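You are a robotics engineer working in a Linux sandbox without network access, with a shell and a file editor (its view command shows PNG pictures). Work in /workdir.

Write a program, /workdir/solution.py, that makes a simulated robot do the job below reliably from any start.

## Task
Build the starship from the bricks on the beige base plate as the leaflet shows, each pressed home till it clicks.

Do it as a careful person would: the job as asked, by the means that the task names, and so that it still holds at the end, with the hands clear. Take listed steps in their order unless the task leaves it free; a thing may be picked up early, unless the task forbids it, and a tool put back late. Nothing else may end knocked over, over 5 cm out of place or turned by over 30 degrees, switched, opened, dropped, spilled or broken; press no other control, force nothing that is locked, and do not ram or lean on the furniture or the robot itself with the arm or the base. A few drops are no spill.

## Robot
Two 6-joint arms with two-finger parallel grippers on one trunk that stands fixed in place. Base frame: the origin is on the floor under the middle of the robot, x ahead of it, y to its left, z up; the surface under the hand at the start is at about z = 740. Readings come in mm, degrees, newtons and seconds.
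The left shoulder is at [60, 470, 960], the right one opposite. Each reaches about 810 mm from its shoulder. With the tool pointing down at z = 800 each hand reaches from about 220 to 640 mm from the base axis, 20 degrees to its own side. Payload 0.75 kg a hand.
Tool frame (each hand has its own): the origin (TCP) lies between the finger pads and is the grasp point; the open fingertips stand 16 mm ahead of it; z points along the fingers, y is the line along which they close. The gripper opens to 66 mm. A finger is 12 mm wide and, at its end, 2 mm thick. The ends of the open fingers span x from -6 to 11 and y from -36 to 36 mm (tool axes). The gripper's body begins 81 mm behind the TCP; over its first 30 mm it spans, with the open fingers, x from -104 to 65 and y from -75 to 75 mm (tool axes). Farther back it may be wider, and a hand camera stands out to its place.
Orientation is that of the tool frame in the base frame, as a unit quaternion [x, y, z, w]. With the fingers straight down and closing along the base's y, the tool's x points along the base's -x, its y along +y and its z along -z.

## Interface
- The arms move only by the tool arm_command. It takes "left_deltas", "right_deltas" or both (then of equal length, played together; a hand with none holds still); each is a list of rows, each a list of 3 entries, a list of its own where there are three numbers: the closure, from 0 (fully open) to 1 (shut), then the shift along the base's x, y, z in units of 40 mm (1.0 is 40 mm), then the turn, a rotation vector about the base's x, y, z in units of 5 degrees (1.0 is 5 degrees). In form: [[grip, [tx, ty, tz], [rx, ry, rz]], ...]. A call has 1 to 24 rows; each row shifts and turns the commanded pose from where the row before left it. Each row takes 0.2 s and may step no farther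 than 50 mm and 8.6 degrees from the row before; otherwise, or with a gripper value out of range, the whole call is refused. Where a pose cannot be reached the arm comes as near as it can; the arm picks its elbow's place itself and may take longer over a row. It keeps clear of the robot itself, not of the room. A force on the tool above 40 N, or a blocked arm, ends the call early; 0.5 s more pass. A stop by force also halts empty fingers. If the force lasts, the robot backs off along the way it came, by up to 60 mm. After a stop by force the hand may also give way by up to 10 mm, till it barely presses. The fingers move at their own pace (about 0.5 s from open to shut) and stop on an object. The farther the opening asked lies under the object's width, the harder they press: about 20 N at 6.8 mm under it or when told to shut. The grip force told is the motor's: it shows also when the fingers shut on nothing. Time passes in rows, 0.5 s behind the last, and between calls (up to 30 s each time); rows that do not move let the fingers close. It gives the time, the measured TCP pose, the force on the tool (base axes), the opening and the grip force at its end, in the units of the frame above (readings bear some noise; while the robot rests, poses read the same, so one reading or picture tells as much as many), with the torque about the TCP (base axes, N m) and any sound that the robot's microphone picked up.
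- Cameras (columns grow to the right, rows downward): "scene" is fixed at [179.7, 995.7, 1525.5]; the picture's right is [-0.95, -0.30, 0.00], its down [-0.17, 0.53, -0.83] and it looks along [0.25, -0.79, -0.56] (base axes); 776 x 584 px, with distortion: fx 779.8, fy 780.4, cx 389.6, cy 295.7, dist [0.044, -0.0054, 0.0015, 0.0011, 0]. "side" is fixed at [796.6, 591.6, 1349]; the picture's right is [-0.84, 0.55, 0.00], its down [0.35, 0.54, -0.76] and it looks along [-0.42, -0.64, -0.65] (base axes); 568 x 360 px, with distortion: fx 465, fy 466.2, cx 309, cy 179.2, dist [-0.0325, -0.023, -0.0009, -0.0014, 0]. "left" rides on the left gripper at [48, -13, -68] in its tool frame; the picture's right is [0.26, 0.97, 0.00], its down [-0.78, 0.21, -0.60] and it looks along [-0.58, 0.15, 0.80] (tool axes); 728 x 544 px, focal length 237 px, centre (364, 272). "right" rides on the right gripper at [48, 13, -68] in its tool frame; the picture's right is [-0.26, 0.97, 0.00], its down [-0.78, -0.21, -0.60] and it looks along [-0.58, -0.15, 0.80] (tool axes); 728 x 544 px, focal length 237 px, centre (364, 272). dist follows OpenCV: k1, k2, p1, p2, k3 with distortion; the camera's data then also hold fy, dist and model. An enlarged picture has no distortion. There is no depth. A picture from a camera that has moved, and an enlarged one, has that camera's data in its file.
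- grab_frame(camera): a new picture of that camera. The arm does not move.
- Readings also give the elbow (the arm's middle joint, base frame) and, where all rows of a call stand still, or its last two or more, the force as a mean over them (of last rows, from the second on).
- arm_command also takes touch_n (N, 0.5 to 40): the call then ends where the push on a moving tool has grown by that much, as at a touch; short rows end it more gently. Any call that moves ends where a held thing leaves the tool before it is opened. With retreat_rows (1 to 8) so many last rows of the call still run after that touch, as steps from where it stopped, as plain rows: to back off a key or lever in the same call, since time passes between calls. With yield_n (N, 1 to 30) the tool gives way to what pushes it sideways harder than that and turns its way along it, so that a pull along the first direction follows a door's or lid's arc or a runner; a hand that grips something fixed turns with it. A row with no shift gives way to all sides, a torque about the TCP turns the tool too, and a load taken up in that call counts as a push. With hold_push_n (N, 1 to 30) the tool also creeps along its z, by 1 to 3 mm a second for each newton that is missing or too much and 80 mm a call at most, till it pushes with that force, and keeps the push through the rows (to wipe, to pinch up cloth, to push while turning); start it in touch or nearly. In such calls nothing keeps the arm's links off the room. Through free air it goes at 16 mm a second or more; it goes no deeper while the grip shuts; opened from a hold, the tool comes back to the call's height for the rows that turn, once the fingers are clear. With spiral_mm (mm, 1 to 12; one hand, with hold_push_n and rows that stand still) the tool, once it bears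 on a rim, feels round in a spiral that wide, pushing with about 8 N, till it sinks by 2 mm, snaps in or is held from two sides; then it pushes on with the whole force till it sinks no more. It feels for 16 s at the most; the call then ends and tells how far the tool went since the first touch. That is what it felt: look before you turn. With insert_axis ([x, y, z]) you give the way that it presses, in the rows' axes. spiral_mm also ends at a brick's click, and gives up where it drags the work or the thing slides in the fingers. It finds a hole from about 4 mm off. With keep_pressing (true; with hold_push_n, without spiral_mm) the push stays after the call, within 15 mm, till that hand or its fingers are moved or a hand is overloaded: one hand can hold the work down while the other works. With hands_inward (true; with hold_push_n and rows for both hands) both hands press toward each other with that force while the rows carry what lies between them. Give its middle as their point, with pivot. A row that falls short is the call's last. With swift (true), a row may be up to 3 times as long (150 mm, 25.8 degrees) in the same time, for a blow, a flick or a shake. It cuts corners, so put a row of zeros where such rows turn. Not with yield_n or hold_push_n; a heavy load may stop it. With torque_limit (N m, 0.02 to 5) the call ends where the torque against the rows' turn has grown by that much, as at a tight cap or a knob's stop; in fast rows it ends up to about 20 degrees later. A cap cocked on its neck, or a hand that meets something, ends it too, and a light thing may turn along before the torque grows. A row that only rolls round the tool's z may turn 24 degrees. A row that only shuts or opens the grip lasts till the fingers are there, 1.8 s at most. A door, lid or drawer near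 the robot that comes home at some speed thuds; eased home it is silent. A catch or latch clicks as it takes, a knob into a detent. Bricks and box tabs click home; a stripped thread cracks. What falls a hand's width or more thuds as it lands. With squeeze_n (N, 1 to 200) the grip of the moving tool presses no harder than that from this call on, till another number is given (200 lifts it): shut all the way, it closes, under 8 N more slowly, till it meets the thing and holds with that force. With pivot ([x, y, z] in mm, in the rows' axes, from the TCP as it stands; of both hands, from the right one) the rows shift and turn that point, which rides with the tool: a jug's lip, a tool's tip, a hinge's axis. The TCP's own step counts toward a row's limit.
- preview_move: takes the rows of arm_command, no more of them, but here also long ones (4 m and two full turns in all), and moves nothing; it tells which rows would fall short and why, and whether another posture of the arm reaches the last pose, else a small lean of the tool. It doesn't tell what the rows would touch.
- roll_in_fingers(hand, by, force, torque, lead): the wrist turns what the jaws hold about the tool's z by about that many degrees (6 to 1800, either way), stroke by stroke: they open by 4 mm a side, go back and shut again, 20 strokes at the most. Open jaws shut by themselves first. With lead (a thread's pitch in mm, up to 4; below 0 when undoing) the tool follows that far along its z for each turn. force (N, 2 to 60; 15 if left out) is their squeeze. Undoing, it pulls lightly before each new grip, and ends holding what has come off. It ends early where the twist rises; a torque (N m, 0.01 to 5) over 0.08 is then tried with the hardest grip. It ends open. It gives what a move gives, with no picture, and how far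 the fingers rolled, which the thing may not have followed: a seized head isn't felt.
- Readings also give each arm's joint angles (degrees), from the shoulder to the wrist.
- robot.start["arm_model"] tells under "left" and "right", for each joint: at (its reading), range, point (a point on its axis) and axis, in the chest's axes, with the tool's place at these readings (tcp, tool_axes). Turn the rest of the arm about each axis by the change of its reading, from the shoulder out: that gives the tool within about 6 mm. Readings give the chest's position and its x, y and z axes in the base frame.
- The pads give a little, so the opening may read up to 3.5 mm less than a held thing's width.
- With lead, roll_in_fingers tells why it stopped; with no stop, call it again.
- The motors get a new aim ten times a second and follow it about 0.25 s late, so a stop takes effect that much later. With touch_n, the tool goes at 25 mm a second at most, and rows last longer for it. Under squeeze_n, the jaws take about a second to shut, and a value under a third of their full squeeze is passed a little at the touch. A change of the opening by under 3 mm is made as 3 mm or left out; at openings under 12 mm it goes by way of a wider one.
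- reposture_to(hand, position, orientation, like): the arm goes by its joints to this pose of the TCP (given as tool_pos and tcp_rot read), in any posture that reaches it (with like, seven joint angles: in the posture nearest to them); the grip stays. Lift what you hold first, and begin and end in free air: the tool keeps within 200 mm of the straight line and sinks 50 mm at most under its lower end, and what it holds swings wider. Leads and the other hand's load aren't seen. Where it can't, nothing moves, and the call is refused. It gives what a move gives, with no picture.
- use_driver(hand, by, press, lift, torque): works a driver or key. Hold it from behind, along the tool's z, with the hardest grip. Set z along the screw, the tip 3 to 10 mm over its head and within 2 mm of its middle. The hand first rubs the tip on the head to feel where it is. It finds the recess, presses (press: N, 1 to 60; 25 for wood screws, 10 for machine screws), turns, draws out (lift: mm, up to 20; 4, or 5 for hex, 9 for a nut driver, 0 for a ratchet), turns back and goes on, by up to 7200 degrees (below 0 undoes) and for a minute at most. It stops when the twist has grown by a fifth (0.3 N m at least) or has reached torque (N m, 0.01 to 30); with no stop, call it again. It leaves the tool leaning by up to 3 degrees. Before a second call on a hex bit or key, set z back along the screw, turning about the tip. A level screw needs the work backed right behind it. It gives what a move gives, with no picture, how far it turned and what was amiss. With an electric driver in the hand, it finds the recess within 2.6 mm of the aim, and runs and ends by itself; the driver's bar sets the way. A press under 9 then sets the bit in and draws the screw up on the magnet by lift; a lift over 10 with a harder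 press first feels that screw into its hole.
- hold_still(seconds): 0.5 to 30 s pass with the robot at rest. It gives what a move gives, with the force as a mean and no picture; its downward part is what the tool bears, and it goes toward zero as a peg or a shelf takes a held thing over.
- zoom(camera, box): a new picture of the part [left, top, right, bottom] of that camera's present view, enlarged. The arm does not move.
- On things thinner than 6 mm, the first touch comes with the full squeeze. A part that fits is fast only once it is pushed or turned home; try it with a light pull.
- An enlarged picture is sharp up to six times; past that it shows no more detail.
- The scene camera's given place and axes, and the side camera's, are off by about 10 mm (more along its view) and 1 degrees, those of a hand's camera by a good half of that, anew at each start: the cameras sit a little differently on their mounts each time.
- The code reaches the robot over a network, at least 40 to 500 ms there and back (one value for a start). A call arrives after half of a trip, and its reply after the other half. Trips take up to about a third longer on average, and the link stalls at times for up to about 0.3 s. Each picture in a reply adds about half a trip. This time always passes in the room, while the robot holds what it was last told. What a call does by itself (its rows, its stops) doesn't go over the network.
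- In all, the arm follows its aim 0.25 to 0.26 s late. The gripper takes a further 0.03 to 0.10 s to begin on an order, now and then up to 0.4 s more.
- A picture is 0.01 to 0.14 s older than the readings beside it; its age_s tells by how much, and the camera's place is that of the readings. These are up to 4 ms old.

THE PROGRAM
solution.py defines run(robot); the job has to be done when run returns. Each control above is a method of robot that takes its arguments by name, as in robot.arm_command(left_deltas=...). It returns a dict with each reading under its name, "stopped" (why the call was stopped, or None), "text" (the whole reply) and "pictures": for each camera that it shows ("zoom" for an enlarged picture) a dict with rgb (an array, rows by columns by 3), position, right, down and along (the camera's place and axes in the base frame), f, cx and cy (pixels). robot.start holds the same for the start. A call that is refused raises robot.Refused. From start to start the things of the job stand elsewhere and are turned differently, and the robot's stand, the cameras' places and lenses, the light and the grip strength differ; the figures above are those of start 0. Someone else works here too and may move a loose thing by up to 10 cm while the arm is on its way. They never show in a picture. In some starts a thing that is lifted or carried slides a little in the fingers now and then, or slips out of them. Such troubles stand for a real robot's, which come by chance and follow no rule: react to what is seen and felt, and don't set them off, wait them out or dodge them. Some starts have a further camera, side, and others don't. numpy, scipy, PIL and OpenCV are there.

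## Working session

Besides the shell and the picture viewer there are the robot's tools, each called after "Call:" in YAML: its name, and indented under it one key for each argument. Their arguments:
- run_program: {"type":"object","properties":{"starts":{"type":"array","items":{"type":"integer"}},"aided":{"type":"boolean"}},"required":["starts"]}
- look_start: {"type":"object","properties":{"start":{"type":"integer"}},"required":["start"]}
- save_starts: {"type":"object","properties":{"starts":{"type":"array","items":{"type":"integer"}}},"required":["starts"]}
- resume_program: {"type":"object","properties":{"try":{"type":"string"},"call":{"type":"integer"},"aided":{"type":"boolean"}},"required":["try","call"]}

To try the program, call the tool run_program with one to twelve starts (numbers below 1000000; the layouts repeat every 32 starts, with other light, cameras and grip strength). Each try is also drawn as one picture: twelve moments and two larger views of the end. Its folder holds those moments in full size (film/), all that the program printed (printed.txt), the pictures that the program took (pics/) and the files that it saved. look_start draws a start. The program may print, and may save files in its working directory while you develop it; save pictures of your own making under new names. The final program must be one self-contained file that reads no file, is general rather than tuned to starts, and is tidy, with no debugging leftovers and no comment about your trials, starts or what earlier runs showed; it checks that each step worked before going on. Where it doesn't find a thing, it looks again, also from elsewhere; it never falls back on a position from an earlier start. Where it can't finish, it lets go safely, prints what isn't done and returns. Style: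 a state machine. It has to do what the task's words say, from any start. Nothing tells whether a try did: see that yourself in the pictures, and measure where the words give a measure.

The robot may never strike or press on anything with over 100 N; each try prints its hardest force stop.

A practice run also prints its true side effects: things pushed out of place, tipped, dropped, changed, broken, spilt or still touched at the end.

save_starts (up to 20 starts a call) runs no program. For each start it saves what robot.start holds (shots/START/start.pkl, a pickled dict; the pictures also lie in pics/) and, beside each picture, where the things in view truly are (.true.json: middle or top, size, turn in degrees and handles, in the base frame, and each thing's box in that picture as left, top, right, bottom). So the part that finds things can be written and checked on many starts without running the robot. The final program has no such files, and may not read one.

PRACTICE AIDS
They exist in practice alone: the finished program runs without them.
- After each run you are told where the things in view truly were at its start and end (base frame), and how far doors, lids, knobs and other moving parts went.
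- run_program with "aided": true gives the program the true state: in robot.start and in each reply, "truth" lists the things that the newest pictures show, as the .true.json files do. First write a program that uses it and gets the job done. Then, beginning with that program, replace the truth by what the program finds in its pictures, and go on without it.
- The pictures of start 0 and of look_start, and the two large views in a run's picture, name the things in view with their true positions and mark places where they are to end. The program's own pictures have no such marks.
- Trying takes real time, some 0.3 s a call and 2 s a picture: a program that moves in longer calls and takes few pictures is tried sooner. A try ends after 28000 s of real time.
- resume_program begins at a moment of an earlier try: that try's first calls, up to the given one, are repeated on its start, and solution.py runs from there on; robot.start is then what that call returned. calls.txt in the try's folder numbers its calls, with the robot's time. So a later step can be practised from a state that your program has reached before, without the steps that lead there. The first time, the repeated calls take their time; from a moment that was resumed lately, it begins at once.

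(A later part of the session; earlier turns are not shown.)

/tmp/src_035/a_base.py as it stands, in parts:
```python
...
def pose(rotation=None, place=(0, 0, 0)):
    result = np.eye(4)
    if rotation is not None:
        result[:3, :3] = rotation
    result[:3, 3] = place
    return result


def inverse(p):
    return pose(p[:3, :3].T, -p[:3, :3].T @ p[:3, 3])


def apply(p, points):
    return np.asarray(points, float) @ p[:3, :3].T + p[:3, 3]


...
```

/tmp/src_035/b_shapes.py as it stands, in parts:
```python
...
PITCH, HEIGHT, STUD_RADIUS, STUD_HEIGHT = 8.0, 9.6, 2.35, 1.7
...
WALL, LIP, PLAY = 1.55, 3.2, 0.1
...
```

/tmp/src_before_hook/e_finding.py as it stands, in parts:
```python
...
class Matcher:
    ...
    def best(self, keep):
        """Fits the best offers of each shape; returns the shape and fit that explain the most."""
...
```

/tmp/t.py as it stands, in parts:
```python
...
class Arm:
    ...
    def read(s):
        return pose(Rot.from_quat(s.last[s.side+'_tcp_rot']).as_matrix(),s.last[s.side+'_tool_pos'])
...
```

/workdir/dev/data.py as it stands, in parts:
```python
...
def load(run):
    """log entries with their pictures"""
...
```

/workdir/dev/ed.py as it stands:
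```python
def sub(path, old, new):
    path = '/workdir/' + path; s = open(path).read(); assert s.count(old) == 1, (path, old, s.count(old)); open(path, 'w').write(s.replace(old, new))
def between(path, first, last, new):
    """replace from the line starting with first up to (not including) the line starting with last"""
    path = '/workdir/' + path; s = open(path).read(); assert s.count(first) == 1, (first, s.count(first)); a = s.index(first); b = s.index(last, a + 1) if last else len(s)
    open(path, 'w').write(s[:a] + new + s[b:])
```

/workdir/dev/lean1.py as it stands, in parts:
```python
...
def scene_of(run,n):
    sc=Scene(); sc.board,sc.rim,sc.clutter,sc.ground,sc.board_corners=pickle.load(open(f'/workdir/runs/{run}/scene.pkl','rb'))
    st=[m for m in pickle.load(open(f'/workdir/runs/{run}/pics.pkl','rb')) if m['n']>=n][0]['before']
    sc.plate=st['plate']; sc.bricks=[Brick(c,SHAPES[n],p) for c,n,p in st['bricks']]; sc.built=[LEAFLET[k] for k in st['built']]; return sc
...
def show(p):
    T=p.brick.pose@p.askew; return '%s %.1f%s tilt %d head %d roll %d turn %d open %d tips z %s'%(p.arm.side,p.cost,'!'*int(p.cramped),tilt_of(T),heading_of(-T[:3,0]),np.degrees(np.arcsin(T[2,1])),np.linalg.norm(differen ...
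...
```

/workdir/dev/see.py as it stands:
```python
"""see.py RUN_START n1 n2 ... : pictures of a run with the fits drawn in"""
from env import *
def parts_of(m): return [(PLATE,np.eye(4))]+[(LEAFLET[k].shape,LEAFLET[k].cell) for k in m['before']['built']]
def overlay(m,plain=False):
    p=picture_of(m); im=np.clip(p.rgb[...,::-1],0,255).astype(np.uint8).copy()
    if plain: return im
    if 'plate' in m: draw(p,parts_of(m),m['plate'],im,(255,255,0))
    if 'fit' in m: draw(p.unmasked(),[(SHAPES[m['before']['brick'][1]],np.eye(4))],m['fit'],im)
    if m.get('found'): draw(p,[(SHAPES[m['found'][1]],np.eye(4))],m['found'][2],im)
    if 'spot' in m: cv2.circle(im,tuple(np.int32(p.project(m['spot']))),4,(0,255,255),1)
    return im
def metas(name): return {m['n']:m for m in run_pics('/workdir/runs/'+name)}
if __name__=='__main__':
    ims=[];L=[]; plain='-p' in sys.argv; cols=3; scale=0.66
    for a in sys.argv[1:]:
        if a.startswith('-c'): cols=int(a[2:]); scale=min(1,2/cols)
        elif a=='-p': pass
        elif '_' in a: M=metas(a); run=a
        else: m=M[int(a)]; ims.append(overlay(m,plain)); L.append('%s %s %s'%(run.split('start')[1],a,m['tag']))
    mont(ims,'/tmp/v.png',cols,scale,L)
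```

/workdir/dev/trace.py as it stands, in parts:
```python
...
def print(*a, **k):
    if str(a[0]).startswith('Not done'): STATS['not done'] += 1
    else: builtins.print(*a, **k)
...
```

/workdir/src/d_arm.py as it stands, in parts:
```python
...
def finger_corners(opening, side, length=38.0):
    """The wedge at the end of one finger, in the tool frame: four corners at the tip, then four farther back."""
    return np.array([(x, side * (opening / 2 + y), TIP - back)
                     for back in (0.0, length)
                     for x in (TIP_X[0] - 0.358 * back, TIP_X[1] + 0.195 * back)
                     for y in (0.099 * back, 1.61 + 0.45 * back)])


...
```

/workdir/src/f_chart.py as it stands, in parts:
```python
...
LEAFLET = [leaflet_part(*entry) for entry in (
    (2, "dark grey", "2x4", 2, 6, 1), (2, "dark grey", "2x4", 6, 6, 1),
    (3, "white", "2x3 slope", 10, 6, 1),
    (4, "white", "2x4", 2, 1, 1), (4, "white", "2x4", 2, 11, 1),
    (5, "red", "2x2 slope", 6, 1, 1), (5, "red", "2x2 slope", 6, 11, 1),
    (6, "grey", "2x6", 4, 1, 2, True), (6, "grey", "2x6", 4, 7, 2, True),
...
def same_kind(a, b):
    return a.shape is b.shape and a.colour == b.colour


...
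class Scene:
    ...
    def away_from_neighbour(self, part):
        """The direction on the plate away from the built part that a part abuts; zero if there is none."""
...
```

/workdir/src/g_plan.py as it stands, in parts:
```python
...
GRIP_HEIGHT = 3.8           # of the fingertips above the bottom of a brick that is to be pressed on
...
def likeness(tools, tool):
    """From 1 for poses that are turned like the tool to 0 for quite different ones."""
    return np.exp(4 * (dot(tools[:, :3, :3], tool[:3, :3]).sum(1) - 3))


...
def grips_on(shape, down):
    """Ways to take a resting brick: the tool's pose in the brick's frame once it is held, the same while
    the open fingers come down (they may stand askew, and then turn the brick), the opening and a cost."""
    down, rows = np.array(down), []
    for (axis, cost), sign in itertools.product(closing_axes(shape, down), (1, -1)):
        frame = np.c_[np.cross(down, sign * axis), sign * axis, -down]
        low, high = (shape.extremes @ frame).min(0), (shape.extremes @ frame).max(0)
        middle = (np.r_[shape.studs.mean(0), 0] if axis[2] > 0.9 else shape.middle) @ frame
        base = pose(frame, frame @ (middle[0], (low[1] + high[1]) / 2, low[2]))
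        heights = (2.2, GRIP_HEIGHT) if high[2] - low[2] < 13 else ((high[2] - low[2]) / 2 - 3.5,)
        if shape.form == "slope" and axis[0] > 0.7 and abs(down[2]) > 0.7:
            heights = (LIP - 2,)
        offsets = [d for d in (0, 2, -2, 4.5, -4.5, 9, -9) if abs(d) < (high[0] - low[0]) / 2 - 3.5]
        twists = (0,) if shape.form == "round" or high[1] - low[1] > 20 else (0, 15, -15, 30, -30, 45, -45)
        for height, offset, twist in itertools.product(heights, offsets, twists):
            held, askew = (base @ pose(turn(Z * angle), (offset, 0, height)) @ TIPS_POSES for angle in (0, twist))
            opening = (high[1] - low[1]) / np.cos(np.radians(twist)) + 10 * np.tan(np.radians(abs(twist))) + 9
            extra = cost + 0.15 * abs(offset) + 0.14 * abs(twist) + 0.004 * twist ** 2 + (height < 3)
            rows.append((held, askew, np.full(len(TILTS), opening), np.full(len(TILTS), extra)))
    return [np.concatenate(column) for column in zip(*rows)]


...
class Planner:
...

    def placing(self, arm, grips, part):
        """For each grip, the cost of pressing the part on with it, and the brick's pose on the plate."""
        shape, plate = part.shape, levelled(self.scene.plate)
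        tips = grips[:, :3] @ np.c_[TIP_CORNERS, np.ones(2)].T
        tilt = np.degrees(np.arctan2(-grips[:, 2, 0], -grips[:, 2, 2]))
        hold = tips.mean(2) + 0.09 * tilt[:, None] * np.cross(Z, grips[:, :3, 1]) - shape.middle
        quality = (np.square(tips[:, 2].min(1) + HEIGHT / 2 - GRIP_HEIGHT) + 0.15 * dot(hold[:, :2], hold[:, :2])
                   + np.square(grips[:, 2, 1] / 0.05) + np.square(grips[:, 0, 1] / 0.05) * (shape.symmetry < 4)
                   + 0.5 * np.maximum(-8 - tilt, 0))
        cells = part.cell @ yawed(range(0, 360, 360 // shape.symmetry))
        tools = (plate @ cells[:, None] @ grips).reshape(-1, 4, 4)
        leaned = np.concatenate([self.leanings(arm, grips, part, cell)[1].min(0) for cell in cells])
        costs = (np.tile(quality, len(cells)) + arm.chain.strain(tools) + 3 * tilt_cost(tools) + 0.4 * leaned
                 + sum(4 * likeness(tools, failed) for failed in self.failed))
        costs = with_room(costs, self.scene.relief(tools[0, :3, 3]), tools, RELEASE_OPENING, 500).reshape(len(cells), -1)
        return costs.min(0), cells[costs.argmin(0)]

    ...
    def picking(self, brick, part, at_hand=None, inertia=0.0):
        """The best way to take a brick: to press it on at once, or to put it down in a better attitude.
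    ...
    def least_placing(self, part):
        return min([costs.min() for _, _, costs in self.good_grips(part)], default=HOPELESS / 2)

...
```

View /tmp/v.png

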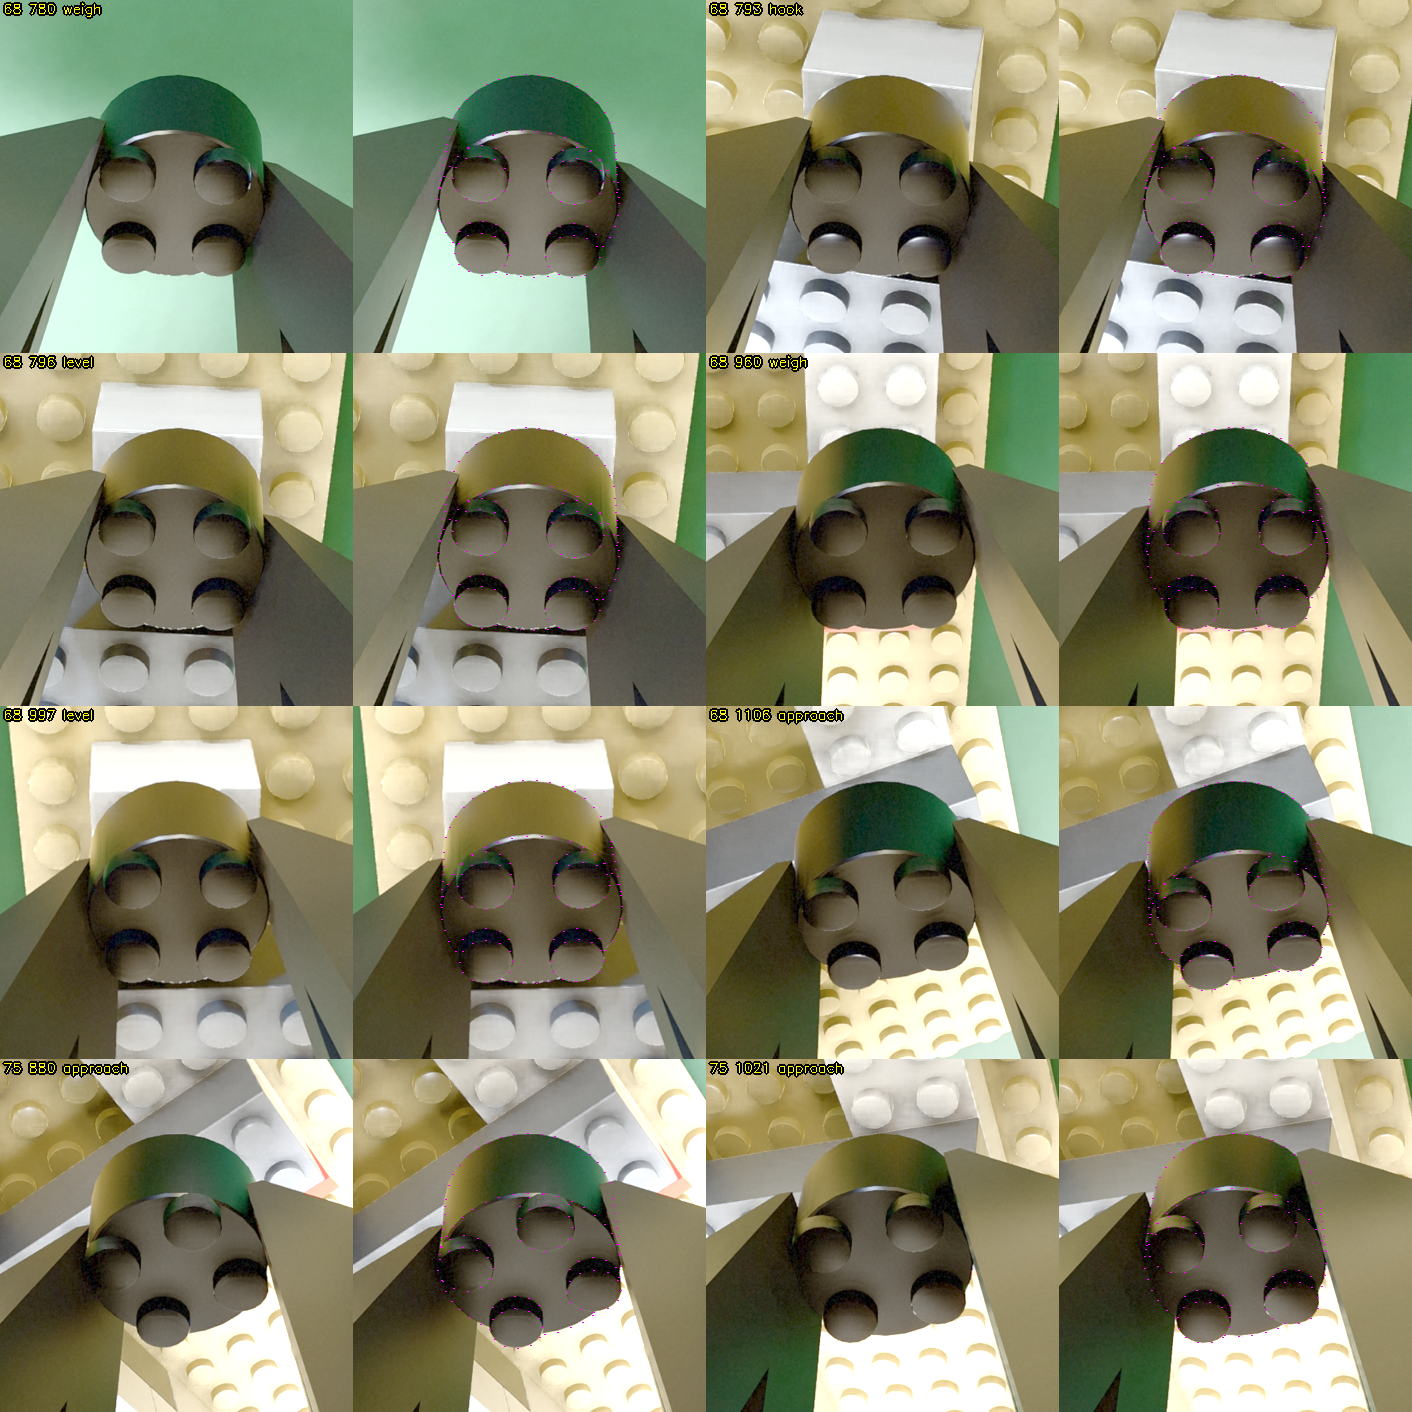

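```bash
cd /workdir/dev; cat > clear1.py <<'E'
from see import *
import re
def finger_pts(opening):
    rows=[]
    for side,back in itertools.product((-1,1),np.arange(0,26,0.5)):
        c=finger_corners(opening,side,back)[4:]
        for a,b in ((0,1),(1,3),(3,2),(2,0)): rows+=[(*p,back,side) for p in np.linspace(c[a],c[b],8)]
    return np.array(rows)
def clearance(m):
    st=m['before']; T=st['cell']@inverse(st['held']); F=finger_pts(m['opening']+1.0); P=apply(T,F[:,:3]); best=(99,None,None)
    for k in st['built']:
        p=LEAFLET[k]; Q=apply(inverse(p.cell),P); d=(Q@p.shape.planes[:,:3].T+p.shape.planes[:,3]).max(1)
        for s in p.shape.studs:
            d=np.minimum(d,np.maximum(np.linalg.norm(Q[:,:2]-s,axis=1)-STUD_RADIUS,np.abs(Q[:,2]-HEIGHT/2)-STUD_HEIGHT))
        i=d.argmin()
        if d[i]<best[0]: best=(d[i],F[i],Q[i])
    return best,T
rows=[]
for run in sys.argv[1:]:
  for d in sorted(glob.glob('/workdir/runs/%s*'%run)):
    M=pickle.load(open(d+'/pics.pkl','rb'))
    for i,m in enumerate(M):
        if m['tag']=='land':
            j=i
            while j<len(M) and M[j]['tag'] in('land','hook','level','press'): j+=1
            if j>=len(M) or not any(x['tag']=='level' for x in M[i:j]): continue
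            ok=M[j]['tag']!='lift_off'; lv=[x for x in M[i:j] if x['tag']=='level'][0]
            (c,f,q),T=clearance(lv)
            if c<3.5 or not ok: rows.append((c,ok,d[-11:],m['n'],lv['before']['brick'][:2],f,round(tilt_of_(T)) if 0 else round(np.degrees(np.arccos(-T[2,2])))))
for r in sorted(rows,key=lambda r:r[0]): print('%.2f'%r[0],'ok' if r[1] else 'FAIL',*r[2:])
E
python3 clear1.py 032 035 | tr -d "'" | head -130
```

```text
-1.31 FAIL 035_start68 966 (black, round) [-3.6  -8.63 12.    4.   -1.  ] 5
-1.31 FAIL 035_start68 967 (black, round) [-3.6  -8.63 12.    4.   -1.  ] 5
-1.31 FAIL 035_start68 984 (black, round) [-3.6  -8.63 12.    4.   -1.  ] 5
-1.31 FAIL 035_start68 985 (black, round) [-3.6  -8.63 12.    4.   -1.  ] 5
-1.31 FAIL 035_start68 1005 (black, round) [-3.6  -8.63 12.    4.   -1.  ] 5
-1.31 FAIL 035_start68 1006 (black, round) [-3.6  -8.63 12.    4.   -1.  ] 5
-1.31 FAIL 035_start68 1026 (black, round) [-3.6  -8.63 12.    4.   -1.  ] 5
-1.31 FAIL 035_start68 1027 (black, round) [-3.6  -8.63 12.    4.   -1.  ] 5
-1.31 FAIL 035_start68 1047 (black, round) [-3.6  -8.63 12.    4.   -1.  ] 5
-1.31 FAIL 035_start68 1048 (black, round) [-3.6  -8.63 12.    4.   -1.  ] 5
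-1.31 FAIL 035_start68 1071 (black, round) [-3.6  -8.63 12.    4.   -1.  ] 5
-1.31 FAIL 035_start68 1072 (black, round) [-3.6  -8.63 12.    4.   -1.  ] 5
-1.21 ok 032_start58 883 (black, round) [-3.6   8.63 12.    4.    1.  ] 0
-1.21 ok 032_start58 884 (black, round) [-3.6   8.63 12.    4.    1.  ] 0
-1.15 FAIL 035_start75 883 (black, round) [-2.89  8.99 14.    2.    1.  ] 10
-1.15 FAIL 035_start75 884 (black, round) [-2.89  8.99 14.    2.    1.  ] 10
-1.15 FAIL 035_start75 904 (black, round) [-2.89  8.99 14.    2.    1.  ] 10
-1.15 FAIL 035_start75 905 (black, round) [-2.89  8.99 14.    2.    1.  ] 10
-1.15 FAIL 035_start75 925 (black, round) [-2.89  8.99 14.    2.    1.  ] 10
-1.15 FAIL 035_start75 926 (black, round) [-2.89  8.99 14.    2.    1.  ] 10
-1.15 FAIL 035_start75 949 (black, round) [-2.89  8.99 14.    2.    1.  ] 10
-1.15 FAIL 035_start75 950 (black, round) [-2.89  8.99 14.    2.    1.  ] 10
-1.11 FAIL 035_start75 976 (black, round) [-3.06  8.76 13.5   2.5   1.  ] 10
-1.11 FAIL 035_start75 977 (black, round) [-3.06  8.76 13.5   2.5   1.  ] 10
-1.11 FAIL 035_start75 991 (black, round) [-3.06  8.76 13.5   2.5   1.  ] 10
-1.11 FAIL 035_start75 992 (black, round) [-3.06  8.76 13.5   2.5   1.  ] 10
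-0.98 FAIL 035_start68 786 (black, round) [-3.24  8.86 13.    3.    1.  ] 9
-0.98 FAIL 035_start68 787 (black, round) [-3.24  8.86 13.    3.    1.  ] 9
-0.96 FAIL 035_start68 804 (black, round) [-3.06  9.11 13.5   2.5   1.  ] 11
-0.96 FAIL 035_start68 805 (black, round) [-3.06  9.11 13.5   2.5   1.  ] 11
-0.81 ok 032_start33 849 (black, round) [-3.42  8.86 12.5   3.5   1.  ] 0
-0.81 ok 032_start33 850 (black, round) [-3.42  8.86 12.5   3.5   1.  ] 0
-0.81 FAIL 035_start68 822 (black, round) [-3.06  9.11 13.5   2.5   1.  ] 12
-0.81 FAIL 035_start68 823 (black, round) [-3.06  9.11 13.5   2.5   1.  ] 12
-0.81 FAIL 035_start68 840 (black, round) [-3.06  9.11 13.5   2.5   1.  ] 12
-0.81 FAIL 035_start68 841 (black, round) [-3.06  9.11 13.5   2.5   1.  ] 12
-0.81 FAIL 035_start68 855 (black, round) [-3.06  9.11 13.5   2.5   1.  ] 12
-0.81 FAIL 035_start68 856 (black, round) [-3.06  9.11 13.5   2.5   1.  ] 12
-0.64 FAIL 035_start76 803 (black, round) [-2.53  9.3  15.    1.    1.  ] 21
-0.64 FAIL 035_start76 804 (black, round) [-2.53  9.3  15.    1.    1.  ] 21
-0.64 FAIL 035_start76 827 (black, round) [-2.53  9.3  15.    1.    1.  ] 21
-0.64 FAIL 035_start76 828 (black, round) [-2.53  9.3  15.    1.    1.  ] 21
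-0.45 ok /032_start0 954 (black, round) [-3.78  9.26 11.5   4.5   1.  ] 0
-0.45 ok /032_start0 955 (black, round) [-3.78  9.26 11.5   4.5   1.  ] 0
-0.22 ok 035_start79 899 (black, round) [-3.6   9.49 12.    4.    1.  ] 2
-0.22 ok 035_start79 900 (black, round) [-3.6   9.49 12.    4.    1.  ] 2
-0.20 ok 035_start84 794 (black, round) [-3.78 -9.21 11.5   4.5  -1.  ] 1
-0.20 ok 035_start84 795 (black, round) [-3.78 -9.21 11.5   4.5  -1.  ] 1
-0.13 ok 032_start33 926 (black, round) [-3.6  -9.39 12.    4.   -1.  ] 5
-0.13 ok 032_start33 927 (black, round) [-3.6  -9.39 12.    4.   -1.  ] 5
-0.12 FAIL 035_start85 835 (white, 2x2 slope) [ 7.92 -7.9  15.5   0.5  -1.  ] 8
-0.12 FAIL 035_start85 836 (white, 2x2 slope) [ 7.92 -7.9  15.5   0.5  -1.  ] 8
-0.12 FAIL 035_start85 850 (white, 2x2 slope) [ 7.92 -7.9  15.5   0.5  -1.  ] 8
-0.12 FAIL 035_start85 851 (white, 2x2 slope) [ 7.92 -7.9  15.5   0.5  -1.  ] 8
-0.09 ok 035_start77 985 (black, round) [-3.42  9.06 12.5   3.5   1.  ] 1
-0.09 ok 035_start77 986 (black, round) [-3.42  9.06 12.5   3.5   1.  ] 1
-0.07 FAIL 035_start68 896 (black, round) [-2.71  9.78 14.5   1.5   1.  ] 20
-0.07 FAIL 035_start68 897 (black, round) [-2.71  9.78 14.5   1.5   1.  ] 20
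-0.07 ok 035_start68 914 (black, round) [-2.71  9.78 14.5   1.5   1.  ] 20
-0.07 ok 035_start68 915 (black, round) [-2.71  9.78 14.5   1.5   1.  ] 20
-0.06 FAIL 035_start85 781 (white, 2x2 slope) [ 8.02 -7.95 15.    1.   -1.  ] 9
-0.06 FAIL 035_start85 782 (white, 2x2 slope) [ 8.02 -7.95 15.    1.   -1.  ] 9
-0.06 FAIL 035_start85 796 (white, 2x2 slope) [ 8.02 -7.95 15.    1.   -1.  ] 9
-0.06 FAIL 035_start85 797 (white, 2x2 slope) [ 8.02 -7.95 15.    1.   -1.  ] 9
-0.06 FAIL 035_start85 817 (white, 2x2 slope) [ 8.02 -7.95 15.    1.   -1.  ] 9
-0.06 FAIL 035_start85 818 (white, 2x2 slope) [ 8.02 -7.95 15.    1.   -1.  ] 9
0.05 ok 032_start44 625 (red, 2x2 slope) [ 8.11 -7.95 14.5   1.5  -1.  ] 13
0.05 ok 032_start44 626 (red, 2x2 slope) [ 8.11 -7.95 14.5   1.5  -1.  ] 13
0.05 ok 032_start44 629 (red, 2x2 slope) [ 8.11 -7.95 14.5   1.5  -1.  ] 13
0.05 ok 032_start44 630 (red, 2x2 slope) [ 8.11 -7.95 14.5   1.5  -1.  ] 13
0.08 ok 032_start21 905 (white, 2x2 slope) [ 8.11 -8.05 14.5   1.5  -1.  ] 9
0.08 ok 032_start21 906 (white, 2x2 slope) [ 8.11 -8.05 14.5   1.5  -1.  ] 9
0.08 ok 032_start21 920 (white, 2x2 slope) [ 8.11 -8.05 14.5   1.5  -1.  ] 9
0.08 ok 032_start21 921 (white, 2x2 slope) [ 8.11 -8.05 14.5   1.5  -1.  ] 9
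0.08 ok 032_start21 924 (white, 2x2 slope) [ 8.11 -8.05 14.5   1.5  -1.  ] 9
0.08 ok 032_start21 925 (white, 2x2 slope) [ 8.11 -8.05 14.5   1.5  -1.  ] 9
0.10 ok 032_start44 606 (red, 2x2 slope) [ 8.6  8.2 12.   4.   1. ] 13
0.10 ok 032_start44 607 (red, 2x2 slope) [ 8.6  8.2 12.   4.   1. ] 13
0.10 ok 032_start44 610 (red, 2x2 slope) [ 8.6  8.2 12.   4.   1. ] 13
0.10 ok 032_start44 611 (red, 2x2 slope) [ 8.6  8.2 12.   4.   1. ] 13
0.11 FAIL 035_start85 871 (white, 2x2 slope) [ 8.31 -8.1  13.5   2.5  -1.  ] 6
0.11 FAIL 035_start85 872 (white, 2x2 slope) [ 8.31 -8.1  13.5   2.5  -1.  ] 6
0.12 ok 032_start44 578 (red, 2x2 slope) [ 8.21 -8.   14.    2.   -1.  ] 13
0.12 ok 032_start44 579 (red, 2x2 slope) [ 8.21 -8.   14.    2.   -1.  ] 13
0.12 ok 032_start44 587 (red, 2x2 slope) [ 8.21 -8.   14.    2.   -1.  ] 13
0.12 ok 032_start44 588 (red, 2x2 slope) [ 8.21 -8.   14.    2.   -1.  ] 13
0.12 ok 032_start44 591 (red, 2x2 slope) [ 8.21 -8.   14.    2.   -1.  ] 13
0.12 ok 032_start44 592 (red, 2x2 slope) [ 8.21 -8.   14.    2.   -1.  ] 13
0.12 FAIL 035_start82 602 (red, 2x2 slope) [ 8.31 -8.05 13.5   2.5  -1.  ] 29
0.12 FAIL 035_start82 603 (red, 2x2 slope) [ 8.31 -8.05 13.5   2.5  -1.  ] 29
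0.12 ok 032_start41 885 (black, round) [-3.96 -9.79 11.    5.   -1.  ] 10
0.12 ok 032_start41 886 (black, round) [-3.96 -9.79 11.    5.   -1.  ] 10
0.12 FAIL 035_start82 548 (red, 2x2 slope) [ 8.31 -8.05 13.5   2.5  -1.  ] 29
0.12 FAIL 035_start82 549 (red, 2x2 slope) [ 8.31 -8.05 13.5   2.5  -1.  ] 29
0.12 FAIL 035_start82 575 (red, 2x2 slope) [ 8.31 -8.05 13.5   2.5  -1.  ] 29
0.12 FAIL 035_start82 576 (red, 2x2 slope) [ 8.31 -8.05 13.5   2.5  -1.  ] 29
0.14 ok 032_start58 1007 (blue, 2x2 slope) [-3.06 -8.05 13.5   2.5  -1.  ] 5
0.14 ok 032_start58 1008 (blue, 2x2 slope) [-3.06 -8.05 13.5   2.5  -1.  ] 5
0.14 FAIL 035_start82 485 (red, 2x2 slope) [ 8.31  8.05 13.5   2.5   1.  ] 30
0.14 FAIL 035_start82 486 (red, 2x2 slope) [ 8.31  8.05 13.5   2.5   1.  ] 30
0.14 FAIL 035_start82 509 (red, 2x2 slope) [ 8.31  8.05 13.5   2.5   1.  ] 30
0.14 FAIL 035_start82 510 (red, 2x2 slope) [ 8.31  8.05 13.5   2.5   1.  ] 30
0.16 ok 035_start64 843 (white, 2x2 slope) [ 8.79 -8.24 11.    5.   -1.  ] 4
0.16 ok 035_start64 844 (white, 2x2 slope) [ 8.79 -8.24 11.    5.   -1.  ] 4
0.18 FAIL 035_start64 822 (white, 2x2 slope) [ 8.79 -8.24 11.    5.   -1.  ] 4
0.18 FAIL 035_start64 823 (white, 2x2 slope) [ 8.79 -8.24 11.    5.   -1.  ] 4
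0.19 ok 035_start90 1155 (blue, 2x2 slope) [-3.24  8.15 13.    3.    1.  ] 4
0.19 ok 035_start90 1156 (blue, 2x2 slope) [-3.24  8.15 13.    3.    1.  ] 4
0.19 ok 032_start21 942 (white, 2x2 slope) [ 8.31 -8.15 13.5   2.5  -1.  ] 8
0.19 ok 032_start21 943 (white, 2x2 slope) [ 8.31 -8.15 13.5   2.5  -1.  ] 8
0.19 ok 032_start21 946 (white, 2x2 slope) [ 8.31 -8.15 13.5   2.5  -1.  ] 8
0.19 ok 032_start21 947 (white, 2x2 slope) [ 8.31 -8.15 13.5   2.5  -1.  ] 8
0.19 ok 032_start21 964 (white, 2x2 slope) [ 8.31 -8.15 13.5   2.5  -1.  ] 8
0.19 ok 032_start21 965 (white, 2x2 slope) [ 8.31 -8.15 13.5   2.5  -1.  ] 8
0.19 ok 032_start21 968 (white, 2x2 slope) [ 8.31 -8.15 13.5   2.5  -1.  ] 8
0.19 ok 032_start21 969 (white, 2x2 slope) [ 8.31 -8.15 13.5   2.5  -1.  ] 8
0.19 ok 032_start21 986 (white, 2x2 slope) [ 8.31 -8.15 13.5   2.5  -1.  ] 8
0.19 ok 032_start21 987 (white, 2x2 slope) [ 8.31 -8.15 13.5   2.5  -1.  ] 8
0.19 ok 032_start21 990 (white, 2x2 slope) [ 8.31 -8.15 13.5   2.5  -1.  ] 8
0.19 ok 032_start21 991 (white, 2x2 slope) [ 8.31 -8.15 13.5   2.5  -1.  ] 8
0.19 ok 035_start79 1109 (blue, 2x2 slope) [ 8.7   8.25 11.5   4.5   1.  ] 5
0.19 ok 035_start79 1110 (blue, 2x2 slope) [ 8.7   8.25 11.5   4.5   1.  ] 5
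0.21 FAIL 035_start66 637 (red, 2x2 slope) [ 8.21 -8.1  14.    2.   -1.  ] 32
0.21 FAIL 035_start66 638 (red, 2x2 slope) [ 8.21 -8.1  14.    2.   -1.  ] 32
0.21 FAIL 035_start66 661 (red, 2x2 slope) [ 8.21 -8.1  14.    2.   -1.  ] 32
0.21 FAIL 035_start66 662 (red, 2x2 slope) [ 8.21 -8.1  14.    2.   -1.  ] 32
0.22 ok 035_start84 746 (white, 2x2 slope) [ 8.6   8.25 12.    4.    1.  ] 19
0.22 ok 035_start84 747 (white, 2x2 slope) [ 8.6   8.25 12.    4.    1.  ] 19
0.22 ok 035_start66 679 (red, 2x2 slope) [ 8.21 -8.1  14.    2.   -1.  ] 30
0.22 ok 035_start66 680 (red, 2x2 slope) [ 8.21 -8.1  14.    2.   -1.  ] 30Traceback (most recent call last):
  File "/workdir/dev/clear1.py", line 30, in <module>
    for r in sorted(rows,key=lambda r:r[0]): print('%.2f'%r[0],'ok' if r[1] else 'FAIL',*r[2:])
                                             ~~~~~^^^^^^^^^^^^^^^^^^^^^^^^^^^^^^^^^^^^^^^^^^^^^
BrokenPipeError: [Errno 32] Broken pipe
```

```bash
cd /workdir/dev; python3 - <<'E'
s=open('clear1.py').read()
s=s.replace("if m['tag']=='land':","if m['tag']=='land' and M[i-1]['tag']!='land':").replace("if c<3.5 or not ok: rows","if 1: rows")
s=s[:s.index('for r in sorted(rows')]+'''
for lo,hi in ((-9,-0.3),(-0.3,0.15),(0.15,0.3),(0.3,0.5),(0.5,1),(1,1.5),(1.5,2),(2,3),(3,999)):
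    R=[r for r in rows if lo<=r[0]<hi]; print(lo,hi,len(R),'fail',sum(not r[1] for r in R), dict(Counter(' '.join(r[4]) for r in R)))
for r in sorted(rows,key=lambda r:r[0]):
    if r[0]>0.3 and not r[1]: print('%.2f'%r[0],'ok' if r[1] else 'FAIL',*r[2:])
'''
open('clear1.py','w').write(s)
E
python3 clear1.py 032 035 | tr -d "'" | cut -c1-250
```

```text
-9 -0.3 22 fail 19 {black round: 22}
-0.3 0.15 25 fail 12 {white 2x2 slope: 8, black round: 7, red 2x2 slope: 9, blue 2x2 slope: 1}
0.15 0.3 19 fail 4 {white 2x2 slope: 7, black round: 3, red 2x2 slope: 6, blue 2x2 slope: 3}
0.3 0.5 31 fail 2 {white 2x2 slope: 8, blue 2x2 slope: 5, red 2x2 slope: 17, black round: 1}
0.5 1 40 fail 0 {red 2x2 slope: 19, red 2x4: 2, white 2x2 slope: 9, blue 2x2 slope: 9, black round: 1}
1 1.5 31 fail 0 {red 2x2 slope: 15, blue 2x2 slope: 3, black 2x2: 2, red 2x4: 2, black round: 5, white 2x2 slope: 2, white 2x3 slope: 2}
1.5 2 50 fail 4 {black 2x2: 7, white 2x2 slope: 2, black round: 9, red 2x2 slope: 10, red 2x4: 6, white 2x3 slope: 9, white 2x3: 5, blue 2x2 slope: 2}
2 3 107 fail 0 {white 2x3: 17, white 2x3 slope: 24, black 2x2: 11, black round: 16, red 2x2 slope: 29, red 2x4: 9, grey 2x6: 1}
3 999 174 fail 2 {dark grey 2x4: 49, white 2x3 slope: 13, white 2x4: 47, grey 2x6: 47, red 2x4: 4, black round: 4, red 2x2 slope: 4, black 2x2: 4, white 2x3: 2}
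0.32 FAIL 035_start64 432 (red, 2x2 slope) [ 8.99 -8.34 10.    6.   -1.  ] 0
0.44 FAIL 035_start66 511 (red, 2x2 slope) [ 8.7  -8.35 11.5   4.5  -1.  ] 8
1.58 FAIL 035_start64 1205 (blue, 2x2 slope) [ 9.28 -8.64  8.5   7.5  -1.  ] 0
1.62 FAIL 035_start75 1071 (red, 2x4) [ 7.82 -9.41 16.    0.   -1.  ] 10
1.86 FAIL 035_start64 731 (white, 2x3) [ 4.97 -7.75 16.    0.   -1.  ] 5
1.96 FAIL 035_start82 1422 (white, 2x3 slope) [ 3.54  7.8  16.    0.    1.  ] 20
3.53 FAIL 035_start79 220 (white, 2x3 slope) [ 9.67 10.86  6.5   9.5   1.  ] 9
14.49 FAIL 035_start64 304 (white, 2x4) [ -9.15 -18.13  -3.5   19.5   -1.  ] 1
```

```bash
cd /workdir; python3 - <<'E'
import sys; sys.path.insert(0,'dev')
from ed import *
sub('src/g_plan.py','''    def placing(self, arm, grips, part):''','''    def crowding(self, tools, part):
        """For poses of the tool on the plate: how closely the fingers that hold a part pass the one that it abuts."""
        away, body = self.scene.away_from_neighbour(part), apply(part.cell, part.shape.corners)
        corners = np.hstack([finger_corners(2 * part.shape.high[1], side).reshape(2, 4, 3) for side in (-1, 1)])
        tips, backs = (ends @ tools[:, :3, :3].swapaxes(1, 2) + tools[:, None, :3, 3] for ends in corners)
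        share = ((body[:, 2].max() - tips[..., 2]) / np.maximum(backs - tips, 1e-3)[..., 2]).clip(0, 1)
        gaps = (tips @ away + share * np.minimum((backs - tips) @ away, 0)).min(1) - (body @ away).min()
        return 3 * away.any() * np.square((1.8 - gaps).clip(0, 2.5))

    def placing(self, arm, grips, part):''')
sub('src/g_plan.py','''        tools = (plate @ cells[:, None] @ grips).reshape(-1, 4, 4)
        leaned''','''        on_plate = (cells[:, None] @ grips).reshape(-1, 4, 4)
        tools = plate @ on_plate
        leaned''')
sub('src/g_plan.py','''                 + sum(4 * likeness(tools, failed) for failed in self.failed))''','''                 + self.crowding(on_plate, part) + sum(4 * likeness(tools, failed) for failed in self.failed))''')
between('src/g_plan.py','        middle = (np.r_[shape.studs.mean(0), 0] if axis[2]','        offsets = [d for d','''        tall, lengthwise = high[2] - low[2], shape.form == "slope" and axis[0] > 0.7
        middle = np.r_[shape.studs.mean(0), 0] if axis[2] > 0.9 else shape.middle + lengthwise * Z * (LIP - HEIGHT) / 2
        base = pose(frame, frame @ (middle @ frame[:, 0], (low[1] + high[1]) / 2, low[2]))
        heights = {2.2: 1, GRIP_HEIGHT: 0} if tall < 13 else {tall / 2 - 3.5: 0, tall - 5.5: 4}
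        if lengthwise and abs(down[2]) > 0.7:
            heights = {LIP - 2: 1}
''')
sub('src/g_plan.py','0.004 * twist ** 2 + (height < 3)','0.004 * twist ** 2 + heights[height]')
E
sed -n '/^def grips_on/,/^def grips_for/p' src/g_plan.py
cat > /tmp/t2.py <<'E'
import sys; sys.path.insert(0,'/workdir/dev')
from lean1 import *
for run,n in (('035_start66',1297),('035_start77',1314)):
    sc=scene_of(run,n); pl=Planner(sc,arms)
    part=[p for p in LEAFLET if p not in sc.built][0]
    b=[b for b in sc.bricks if same_kind(b,part)][0]
    t=time.time(); p=pl.picking(b,part); print(show(p),p.held[:3,1].round(1),p.held[:3,3].round(1),time.time()-t)
for run,n in (('035_start68',767),('035_start75',865),('035_start85',765),('035_start82',470),('035_start66',620),('035_start64',810)):
    sc=scene_of(run,n); pl=Planner(sc,arms)
    left=[p for p in LEAFLET if p not in sc.built]
    for part in [p for p in left if p.step==left[0].step]:
      for b in [b for b in sc.bricks if same_kind(b,part)]:
        t=time.time(); p=pl.picking(b,part); c,cell=pl.placing(p.arm,p.held[None],part); print(run,part,show(p)[:40],p.held[:3,1].round(1),'place %.1f crowd %.1f'%(c[0],pl.crowding(cell@p.held,part)[0]),'least %.1f'%pl.least_placing(part),'%.1fs'%(time.time()-t))
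E
cd dev; python3 /tmp/t2.py
```

```text
def grips_on(shape, down):
    """Ways to take a resting brick: the tool's pose in the brick's frame once it is held, the same while
    the open fingers come down (they may stand askew, and then turn the brick), the opening and a cost."""
    down, rows = np.array(down), []
    for (axis, cost), sign in itertools.product(closing_axes(shape, down), (1, -1)):
        frame = np.c_[np.cross(down, sign * axis), sign * axis, -down]
        low, high = (shape.extremes @ frame).min(0), (shape.extremes @ frame).max(0)
        tall, lengthwise = high[2] - low[2], shape.form == "slope" and axis[0] > 0.7
        middle = np.r_[shape.studs.mean(0), 0] if axis[2] > 0.9 else shape.middle + lengthwise * Z * (LIP - HEIGHT) / 2
        base = pose(frame, frame @ (middle @ frame[:, 0], (low[1] + high[1]) / 2, low[2]))
        heights = {2.2: 1, GRIP_HEIGHT: 0} if tall < 13 else {tall / 2 - 3.5: 0, tall - 5.5: 4}
        if lengthwise and abs(down[2]) > 0.7:
            heights = {LIP - 2: 1}
        offsets = [d for d in (0, 2, -2, 4.5, -4.5, 9, -9) if abs(d) < (high[0] - low[0]) / 2 - 3.5]
        twists = (0,) if shape.form == "round" or high[1] - low[1] > 20 else (0, 15, -15, 30, -30, 45, -45)
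        for height, offset, twist in itertools.product(heights, offsets, twists):
            held, askew = (base @ pose(turn(Z * angle), (offset, 0, height)) @ TIPS_POSES for angle in (0, twist))
            opening = (high[1] - low[1]) / np.cos(np.radians(twist)) + 10 * np.tan(np.radians(abs(twist))) + 9
            extra = cost + 0.15 * abs(offset) + 0.14 * abs(twist) + 0.004 * twist ** 2 + heights[height]
            rows.append((held, askew, np.full(len(TILTS), opening), np.full(len(TILTS), extra)))
    return [np.concatenate(column) for column in zip(*rows)]


def grips_for(brick):
right 43.9 tilt 45 head 40 roll 0 turn 29 open 33 tips z [np.float64(750.2), np.float64(750.2)] [1. 0. 0.] [ 0.   7.3 13.2] 0.15698528289794922
left 44.9 tilt 40 head -69 roll 0 turn 14 open 23 tips z [np.float64(750.3), np.float64(750.3)] [0. 0. 1.] [ 0.5 19.7  0.8] 0.13194513320922852
035_start68 the black round of step 9 right 8.2 tilt 20 head 47 roll 0 turn 0  [0. 1. 0.] place 5.4 crowd 0.0 least 1.6 0.6s
035_start68 the black round of step 9 left 8.6 tilt 0 head -53 roll 0 turn 0 o [ 0.7 -0.7  0. ] place inf crowd 18.8 least 1.6 0.7s
035_start68 the black round of step 9 right 8.5 tilt 20 head 47 roll 0 turn 0  [0. 1. 0.] place 5.7 crowd 0.0 least 4.7 0.6s
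035_start68 the black round of step 9 left 6.3 tilt 15 head -8 roll 0 turn 0 o [ 1. -0.  0.] place 5.0 crowd 0.0 least 4.7 0.7s
035_start75 the black round of step 9 right 5.4 tilt 10 head 74 roll 0 turn 0  [0. 1. 0.] place 3.6 crowd 0.0 least 3.0 0.8s
035_start85 the white 2x2 slope of step 8 left 11.6 tilt 15 head 13 roll 0 turn 0  [ 0. -1.  0.] place inf crowd 18.8 least 0.7 0.3s
035_start82 the red 2x2 slope of step 5 left 25.2 tilt 24 head -82 roll 0 turn 0 [ 0. -1.  0.] place inf crowd 8.4 least 11.0 0.2s
035_start82 the red 2x2 slope of step 5 left 18.7 tilt 0 head -93 roll 0 turn 0  [0. 1. 0.] place inf crowd 3.2 least 11.0 0.3s
035_start82 the red 2x2 slope of step 5 right 14.3 tilt 30 head 45 roll 0 turn 0 [0. 1. 0.] place 11.0 crowd 0.0 least 11.0 0.3s
035_start66 the red 2x2 slope of step 5 right 48.5 tilt 45 head 40 roll 0 turn 2 [1. 0. 0.] place inf crowd 18.8 least 8.1 0.2s
035_start66 the red 2x2 slope of step 5 left 30.8 tilt -8 head -119 roll -2 turn [0. 1. 0.] place inf crowd 18.8 least 8.1 0.3s
035_start64 the white 2x2 slope of step 8 left 2.6 tilt 4 head -90 roll 0 turn 0 o [0. 1. 0.] place 1.9 crowd 0.0 least 1.9 0.3s
```

```bash
cd /workdir; for f in runs/03[0-5]_start*/log.txt; do grep -B4 -A7 "DROPPED" $f | grep -v "settle\|travel miss\|close\|SURVEY\|IDENTIFY\|LOST" | cut -c1-130 | sed "s/^/${f:5:11} /" ; done | grep "DROPPED\|APPROACH\|SET_DOWN\| id \|LAND\|hold" | head -90; grep -c "" runs/035*/log.txt | head -1; for f in runs/03[25]_start*/log.txt; do grep "^\[[0-9]*\] built" $f | sed "s/^/${f:5:11} /" | cut -c1-190; done
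```

```text
033_start26 [164] SET_DOWN t=385 
033_start26 [165] DROPPED t=390 
033_start26 [175]    id 175 [550. 170. 754.] none 1.3s
033_start26 [177]    id 177 [550. 224. 754.] white 2x3 slope 0.82 [-11.2   2.   -2. ] down [ 0.  0. -1.] 1.4s
034_start26 [148] SET_DOWN t=353 
034_start26 [149] DROPPED t=358 
034_start26 [157]    id 157 [541. 285. 754.] white 2x3 slope 0.78 [-9.1 -3.4 -2. ] down [ 0. -0. -1.] 1.4s
035_start77 [177]    hold True 0.43 [-4.8  0.1  1.1 30.   1.7 30.8] y 0.11 w 15.5 0.1
035_start77 [177] SET_DOWN t=305 
035_start77 [178] DROPPED t=307 
035_start77 [186]    id 186 [633.  72. 746.] dark grey 2x4 0.88 [ 3.1 -3.   1.7] down [ 0. -0.  1.] 1.4s
035_start77 [594] SET_DOWN t=860 
035_start77 [595] DROPPED t=863 
035_start77 [1034] SET_DOWN t=1484 
035_start77 [1035] DROPPED t=1489 
035_start77 [1047]    id 1047 [459. -57. 758.] none 1.3s
035_start77 [1049]    id 1049 [460. -91. 758.] none 2.5s
035_start92 [1094] DROPPED t=1762 
035_start92 [1102]    id 1102 [660. 111. 746.] red 2x2 slope 0.88 [-6.7 -5.9  6.7] down [ 0. -0. -1.] 1.8s
runs/035_start64/log.txt:978
032_start21 [1423] built 18 t=2620 real=5530 grasp=26 missed=0 set_down=8 dropped=0 lost=2 search=1 regrip=1 land=26 hook=70 level=23 press=20 tamp=25 stop=1
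032_start33 [1181] built 19 t=1843 real=4234 grasp=29 missed=0 set_down=10 dropped=0 lost=0 search=1 regrip=0 land=20 hook=50 level=20 press=20 tamp=12 stop=1
032_start41 [1337] built 19 t=1826 real=4010 grasp=30 missed=0 set_down=10 dropped=0 lost=2 search=0 regrip=0 land=22 hook=63 level=21 press=21 tamp=19 stop=2
032_start43 [1292] built 19 t=1890 real=4775 grasp=30 missed=0 set_down=11 dropped=0 lost=1 search=0 regrip=0 land=25 hook=82 level=22 press=20 tamp=10 stop=0
032_start44 [1509] built 18 t=2540 real=6660 grasp=31 missed=0 set_down=13 dropped=0 lost=2 search=6 regrip=2 land=31 hook=84 level=25 press=18 tamp=9 stop=0
032_start45 [954] built 13 t=1553 real=4030 grasp=23 missed=0 set_down=9 dropped=0 lost=0 search=1 regrip=0 land=16 hook=38 level=15 press=14 tamp=9 stop=0
032_start47 [1209] built 19 t=2000 real=4997 grasp=34 missed=1 set_down=14 dropped=0 lost=1 search=0 regrip=0 land=19 hook=48 level=19 press=19 tamp=11 stop=0
032_start50 [1252] built 19 t=1775 real=3831 grasp=31 missed=0 set_down=12 dropped=0 lost=0 search=0 regrip=0 land=19 hook=58 level=19 press=19 tamp=15 stop=2
032_start54 [1223] built 19 t=1884 real=4412 grasp=27 missed=0 set_down=7 dropped=0 lost=1 search=0 regrip=0 land=20 hook=53 level=20 press=20 tamp=24 stop=3
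032_start58 [1207] built 19 t=1679 real=4030 grasp=28 missed=0 set_down=9 dropped=0 lost=0 search=0 regrip=0 land=22 hook=66 level=20 press=19 tamp=14 stop=0
035_start64 [1461] built 19 t=2205 real=4434 grasp=34 missed=0 set_down=15 dropped=0 lost=1 search=0 regrip=0 land=23 hook=58 level=23 press=20 lift_off=5 tug=1 tamp=20 stop=1
035_start66 [1435] built 17 t=2696 real=4805 grasp=28 missed=1 set_down=10 dropped=0 lost=1 search=6 regrip=0 land=22 hook=70 level=21 press=17 lift_off=5 tug=0 tamp=12 stop=3
035_start68 [1501] built 19 t=2045 real=4593 grasp=33 missed=1 set_down=12 dropped=0 lost=0 search=0 regrip=2 land=33 hook=90 level=32 press=20 lift_off=13 tug=0 tamp=12 stop=0
035_start75 [1508] built 19 t=2843 real=5436 grasp=31 missed=0 set_down=12 dropped=0 lost=0 search=0 regrip=1 land=27 hook=85 level=26 press=19 lift_off=8 tug=0 tamp=24 stop=3
035_start76 [1185] built 19 t=1946 real=4417 grasp=30 missed=0 set_down=11 dropped=0 lost=0 search=0 regrip=0 land=22 hook=55 level=21 press=19 lift_off=3 tug=0 tamp=12 stop=0
035_start77 [1601] built 17 t=2781 real=5051 grasp=33 missed=1 set_down=15 dropped=3 lost=6 search=2 regrip=0 land=17 hook=47 level=17 press=17 lift_off=0 tug=0 tamp=20 stop=7
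035_start79 [1350] built 19 t=1925 real=3947 grasp=32 missed=0 set_down=12 dropped=0 lost=0 search=0 regrip=0 land=21 hook=53 level=21 press=20 lift_off=1 tug=0 tamp=20 stop=3
035_start82 [1481] built 19 t=2414 real=5017 grasp=32 missed=0 set_down=13 dropped=0 lost=0 search=0 regrip=1 land=28 hook=104 level=25 press=19 lift_off=9 tug=0 tamp=12 stop=0
035_start84 [1246] built 19 t=1856 real=4296 grasp=31 missed=1 set_down=11 dropped=0 lost=0 search=0 regrip=0 land=20 hook=49 level=19 press=19 lift_off=1 tug=0 tamp=14 stop=1
035_start85 [1423] built 19 t=2253 real=4244 grasp=27 missed=0 set_down=8 dropped=0 lost=0 search=0 regrip=0 land=24 hook=55 level=24 press=19 lift_off=6 tug=1 tamp=25 stop=3
035_start90 [1328] built 19 t=1839 real=3637 grasp=27 missed=0 set_down=8 dropped=0 lost=0 search=0 regrip=0 land=20 hook=58 level=19 press=19 lift_off=1 tug=0 tamp=27 stop=3
035_start92 [1253] built 19 t=2025 real=4120 grasp=31 missed=0 set_down=11 dropped=1 lost=1 search=0 regrip=0 land=21 hook=57 level=19 press=19 lift_off=2 tug=0 tamp=13 stop=2sed: -e expression #1, char 17: unknown option to 's'
sed: -e expression #1, char 17: unknown option to 's'
sed: -e expression #1, char 17: unknown option to 's'
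sed: -e expression #1, char 17: unknown option to 's'
sed: -e expression #1, char 17: unknown option to 's'
sed: -e expression #1, char 17: unknown option to 's'
sed: -e expression #1, char 17: unknown option to 's'
sed: -e expression #1, char 17: unknown option to 's'
sed: -e expression #1, char 17: unknown option to 's'
```

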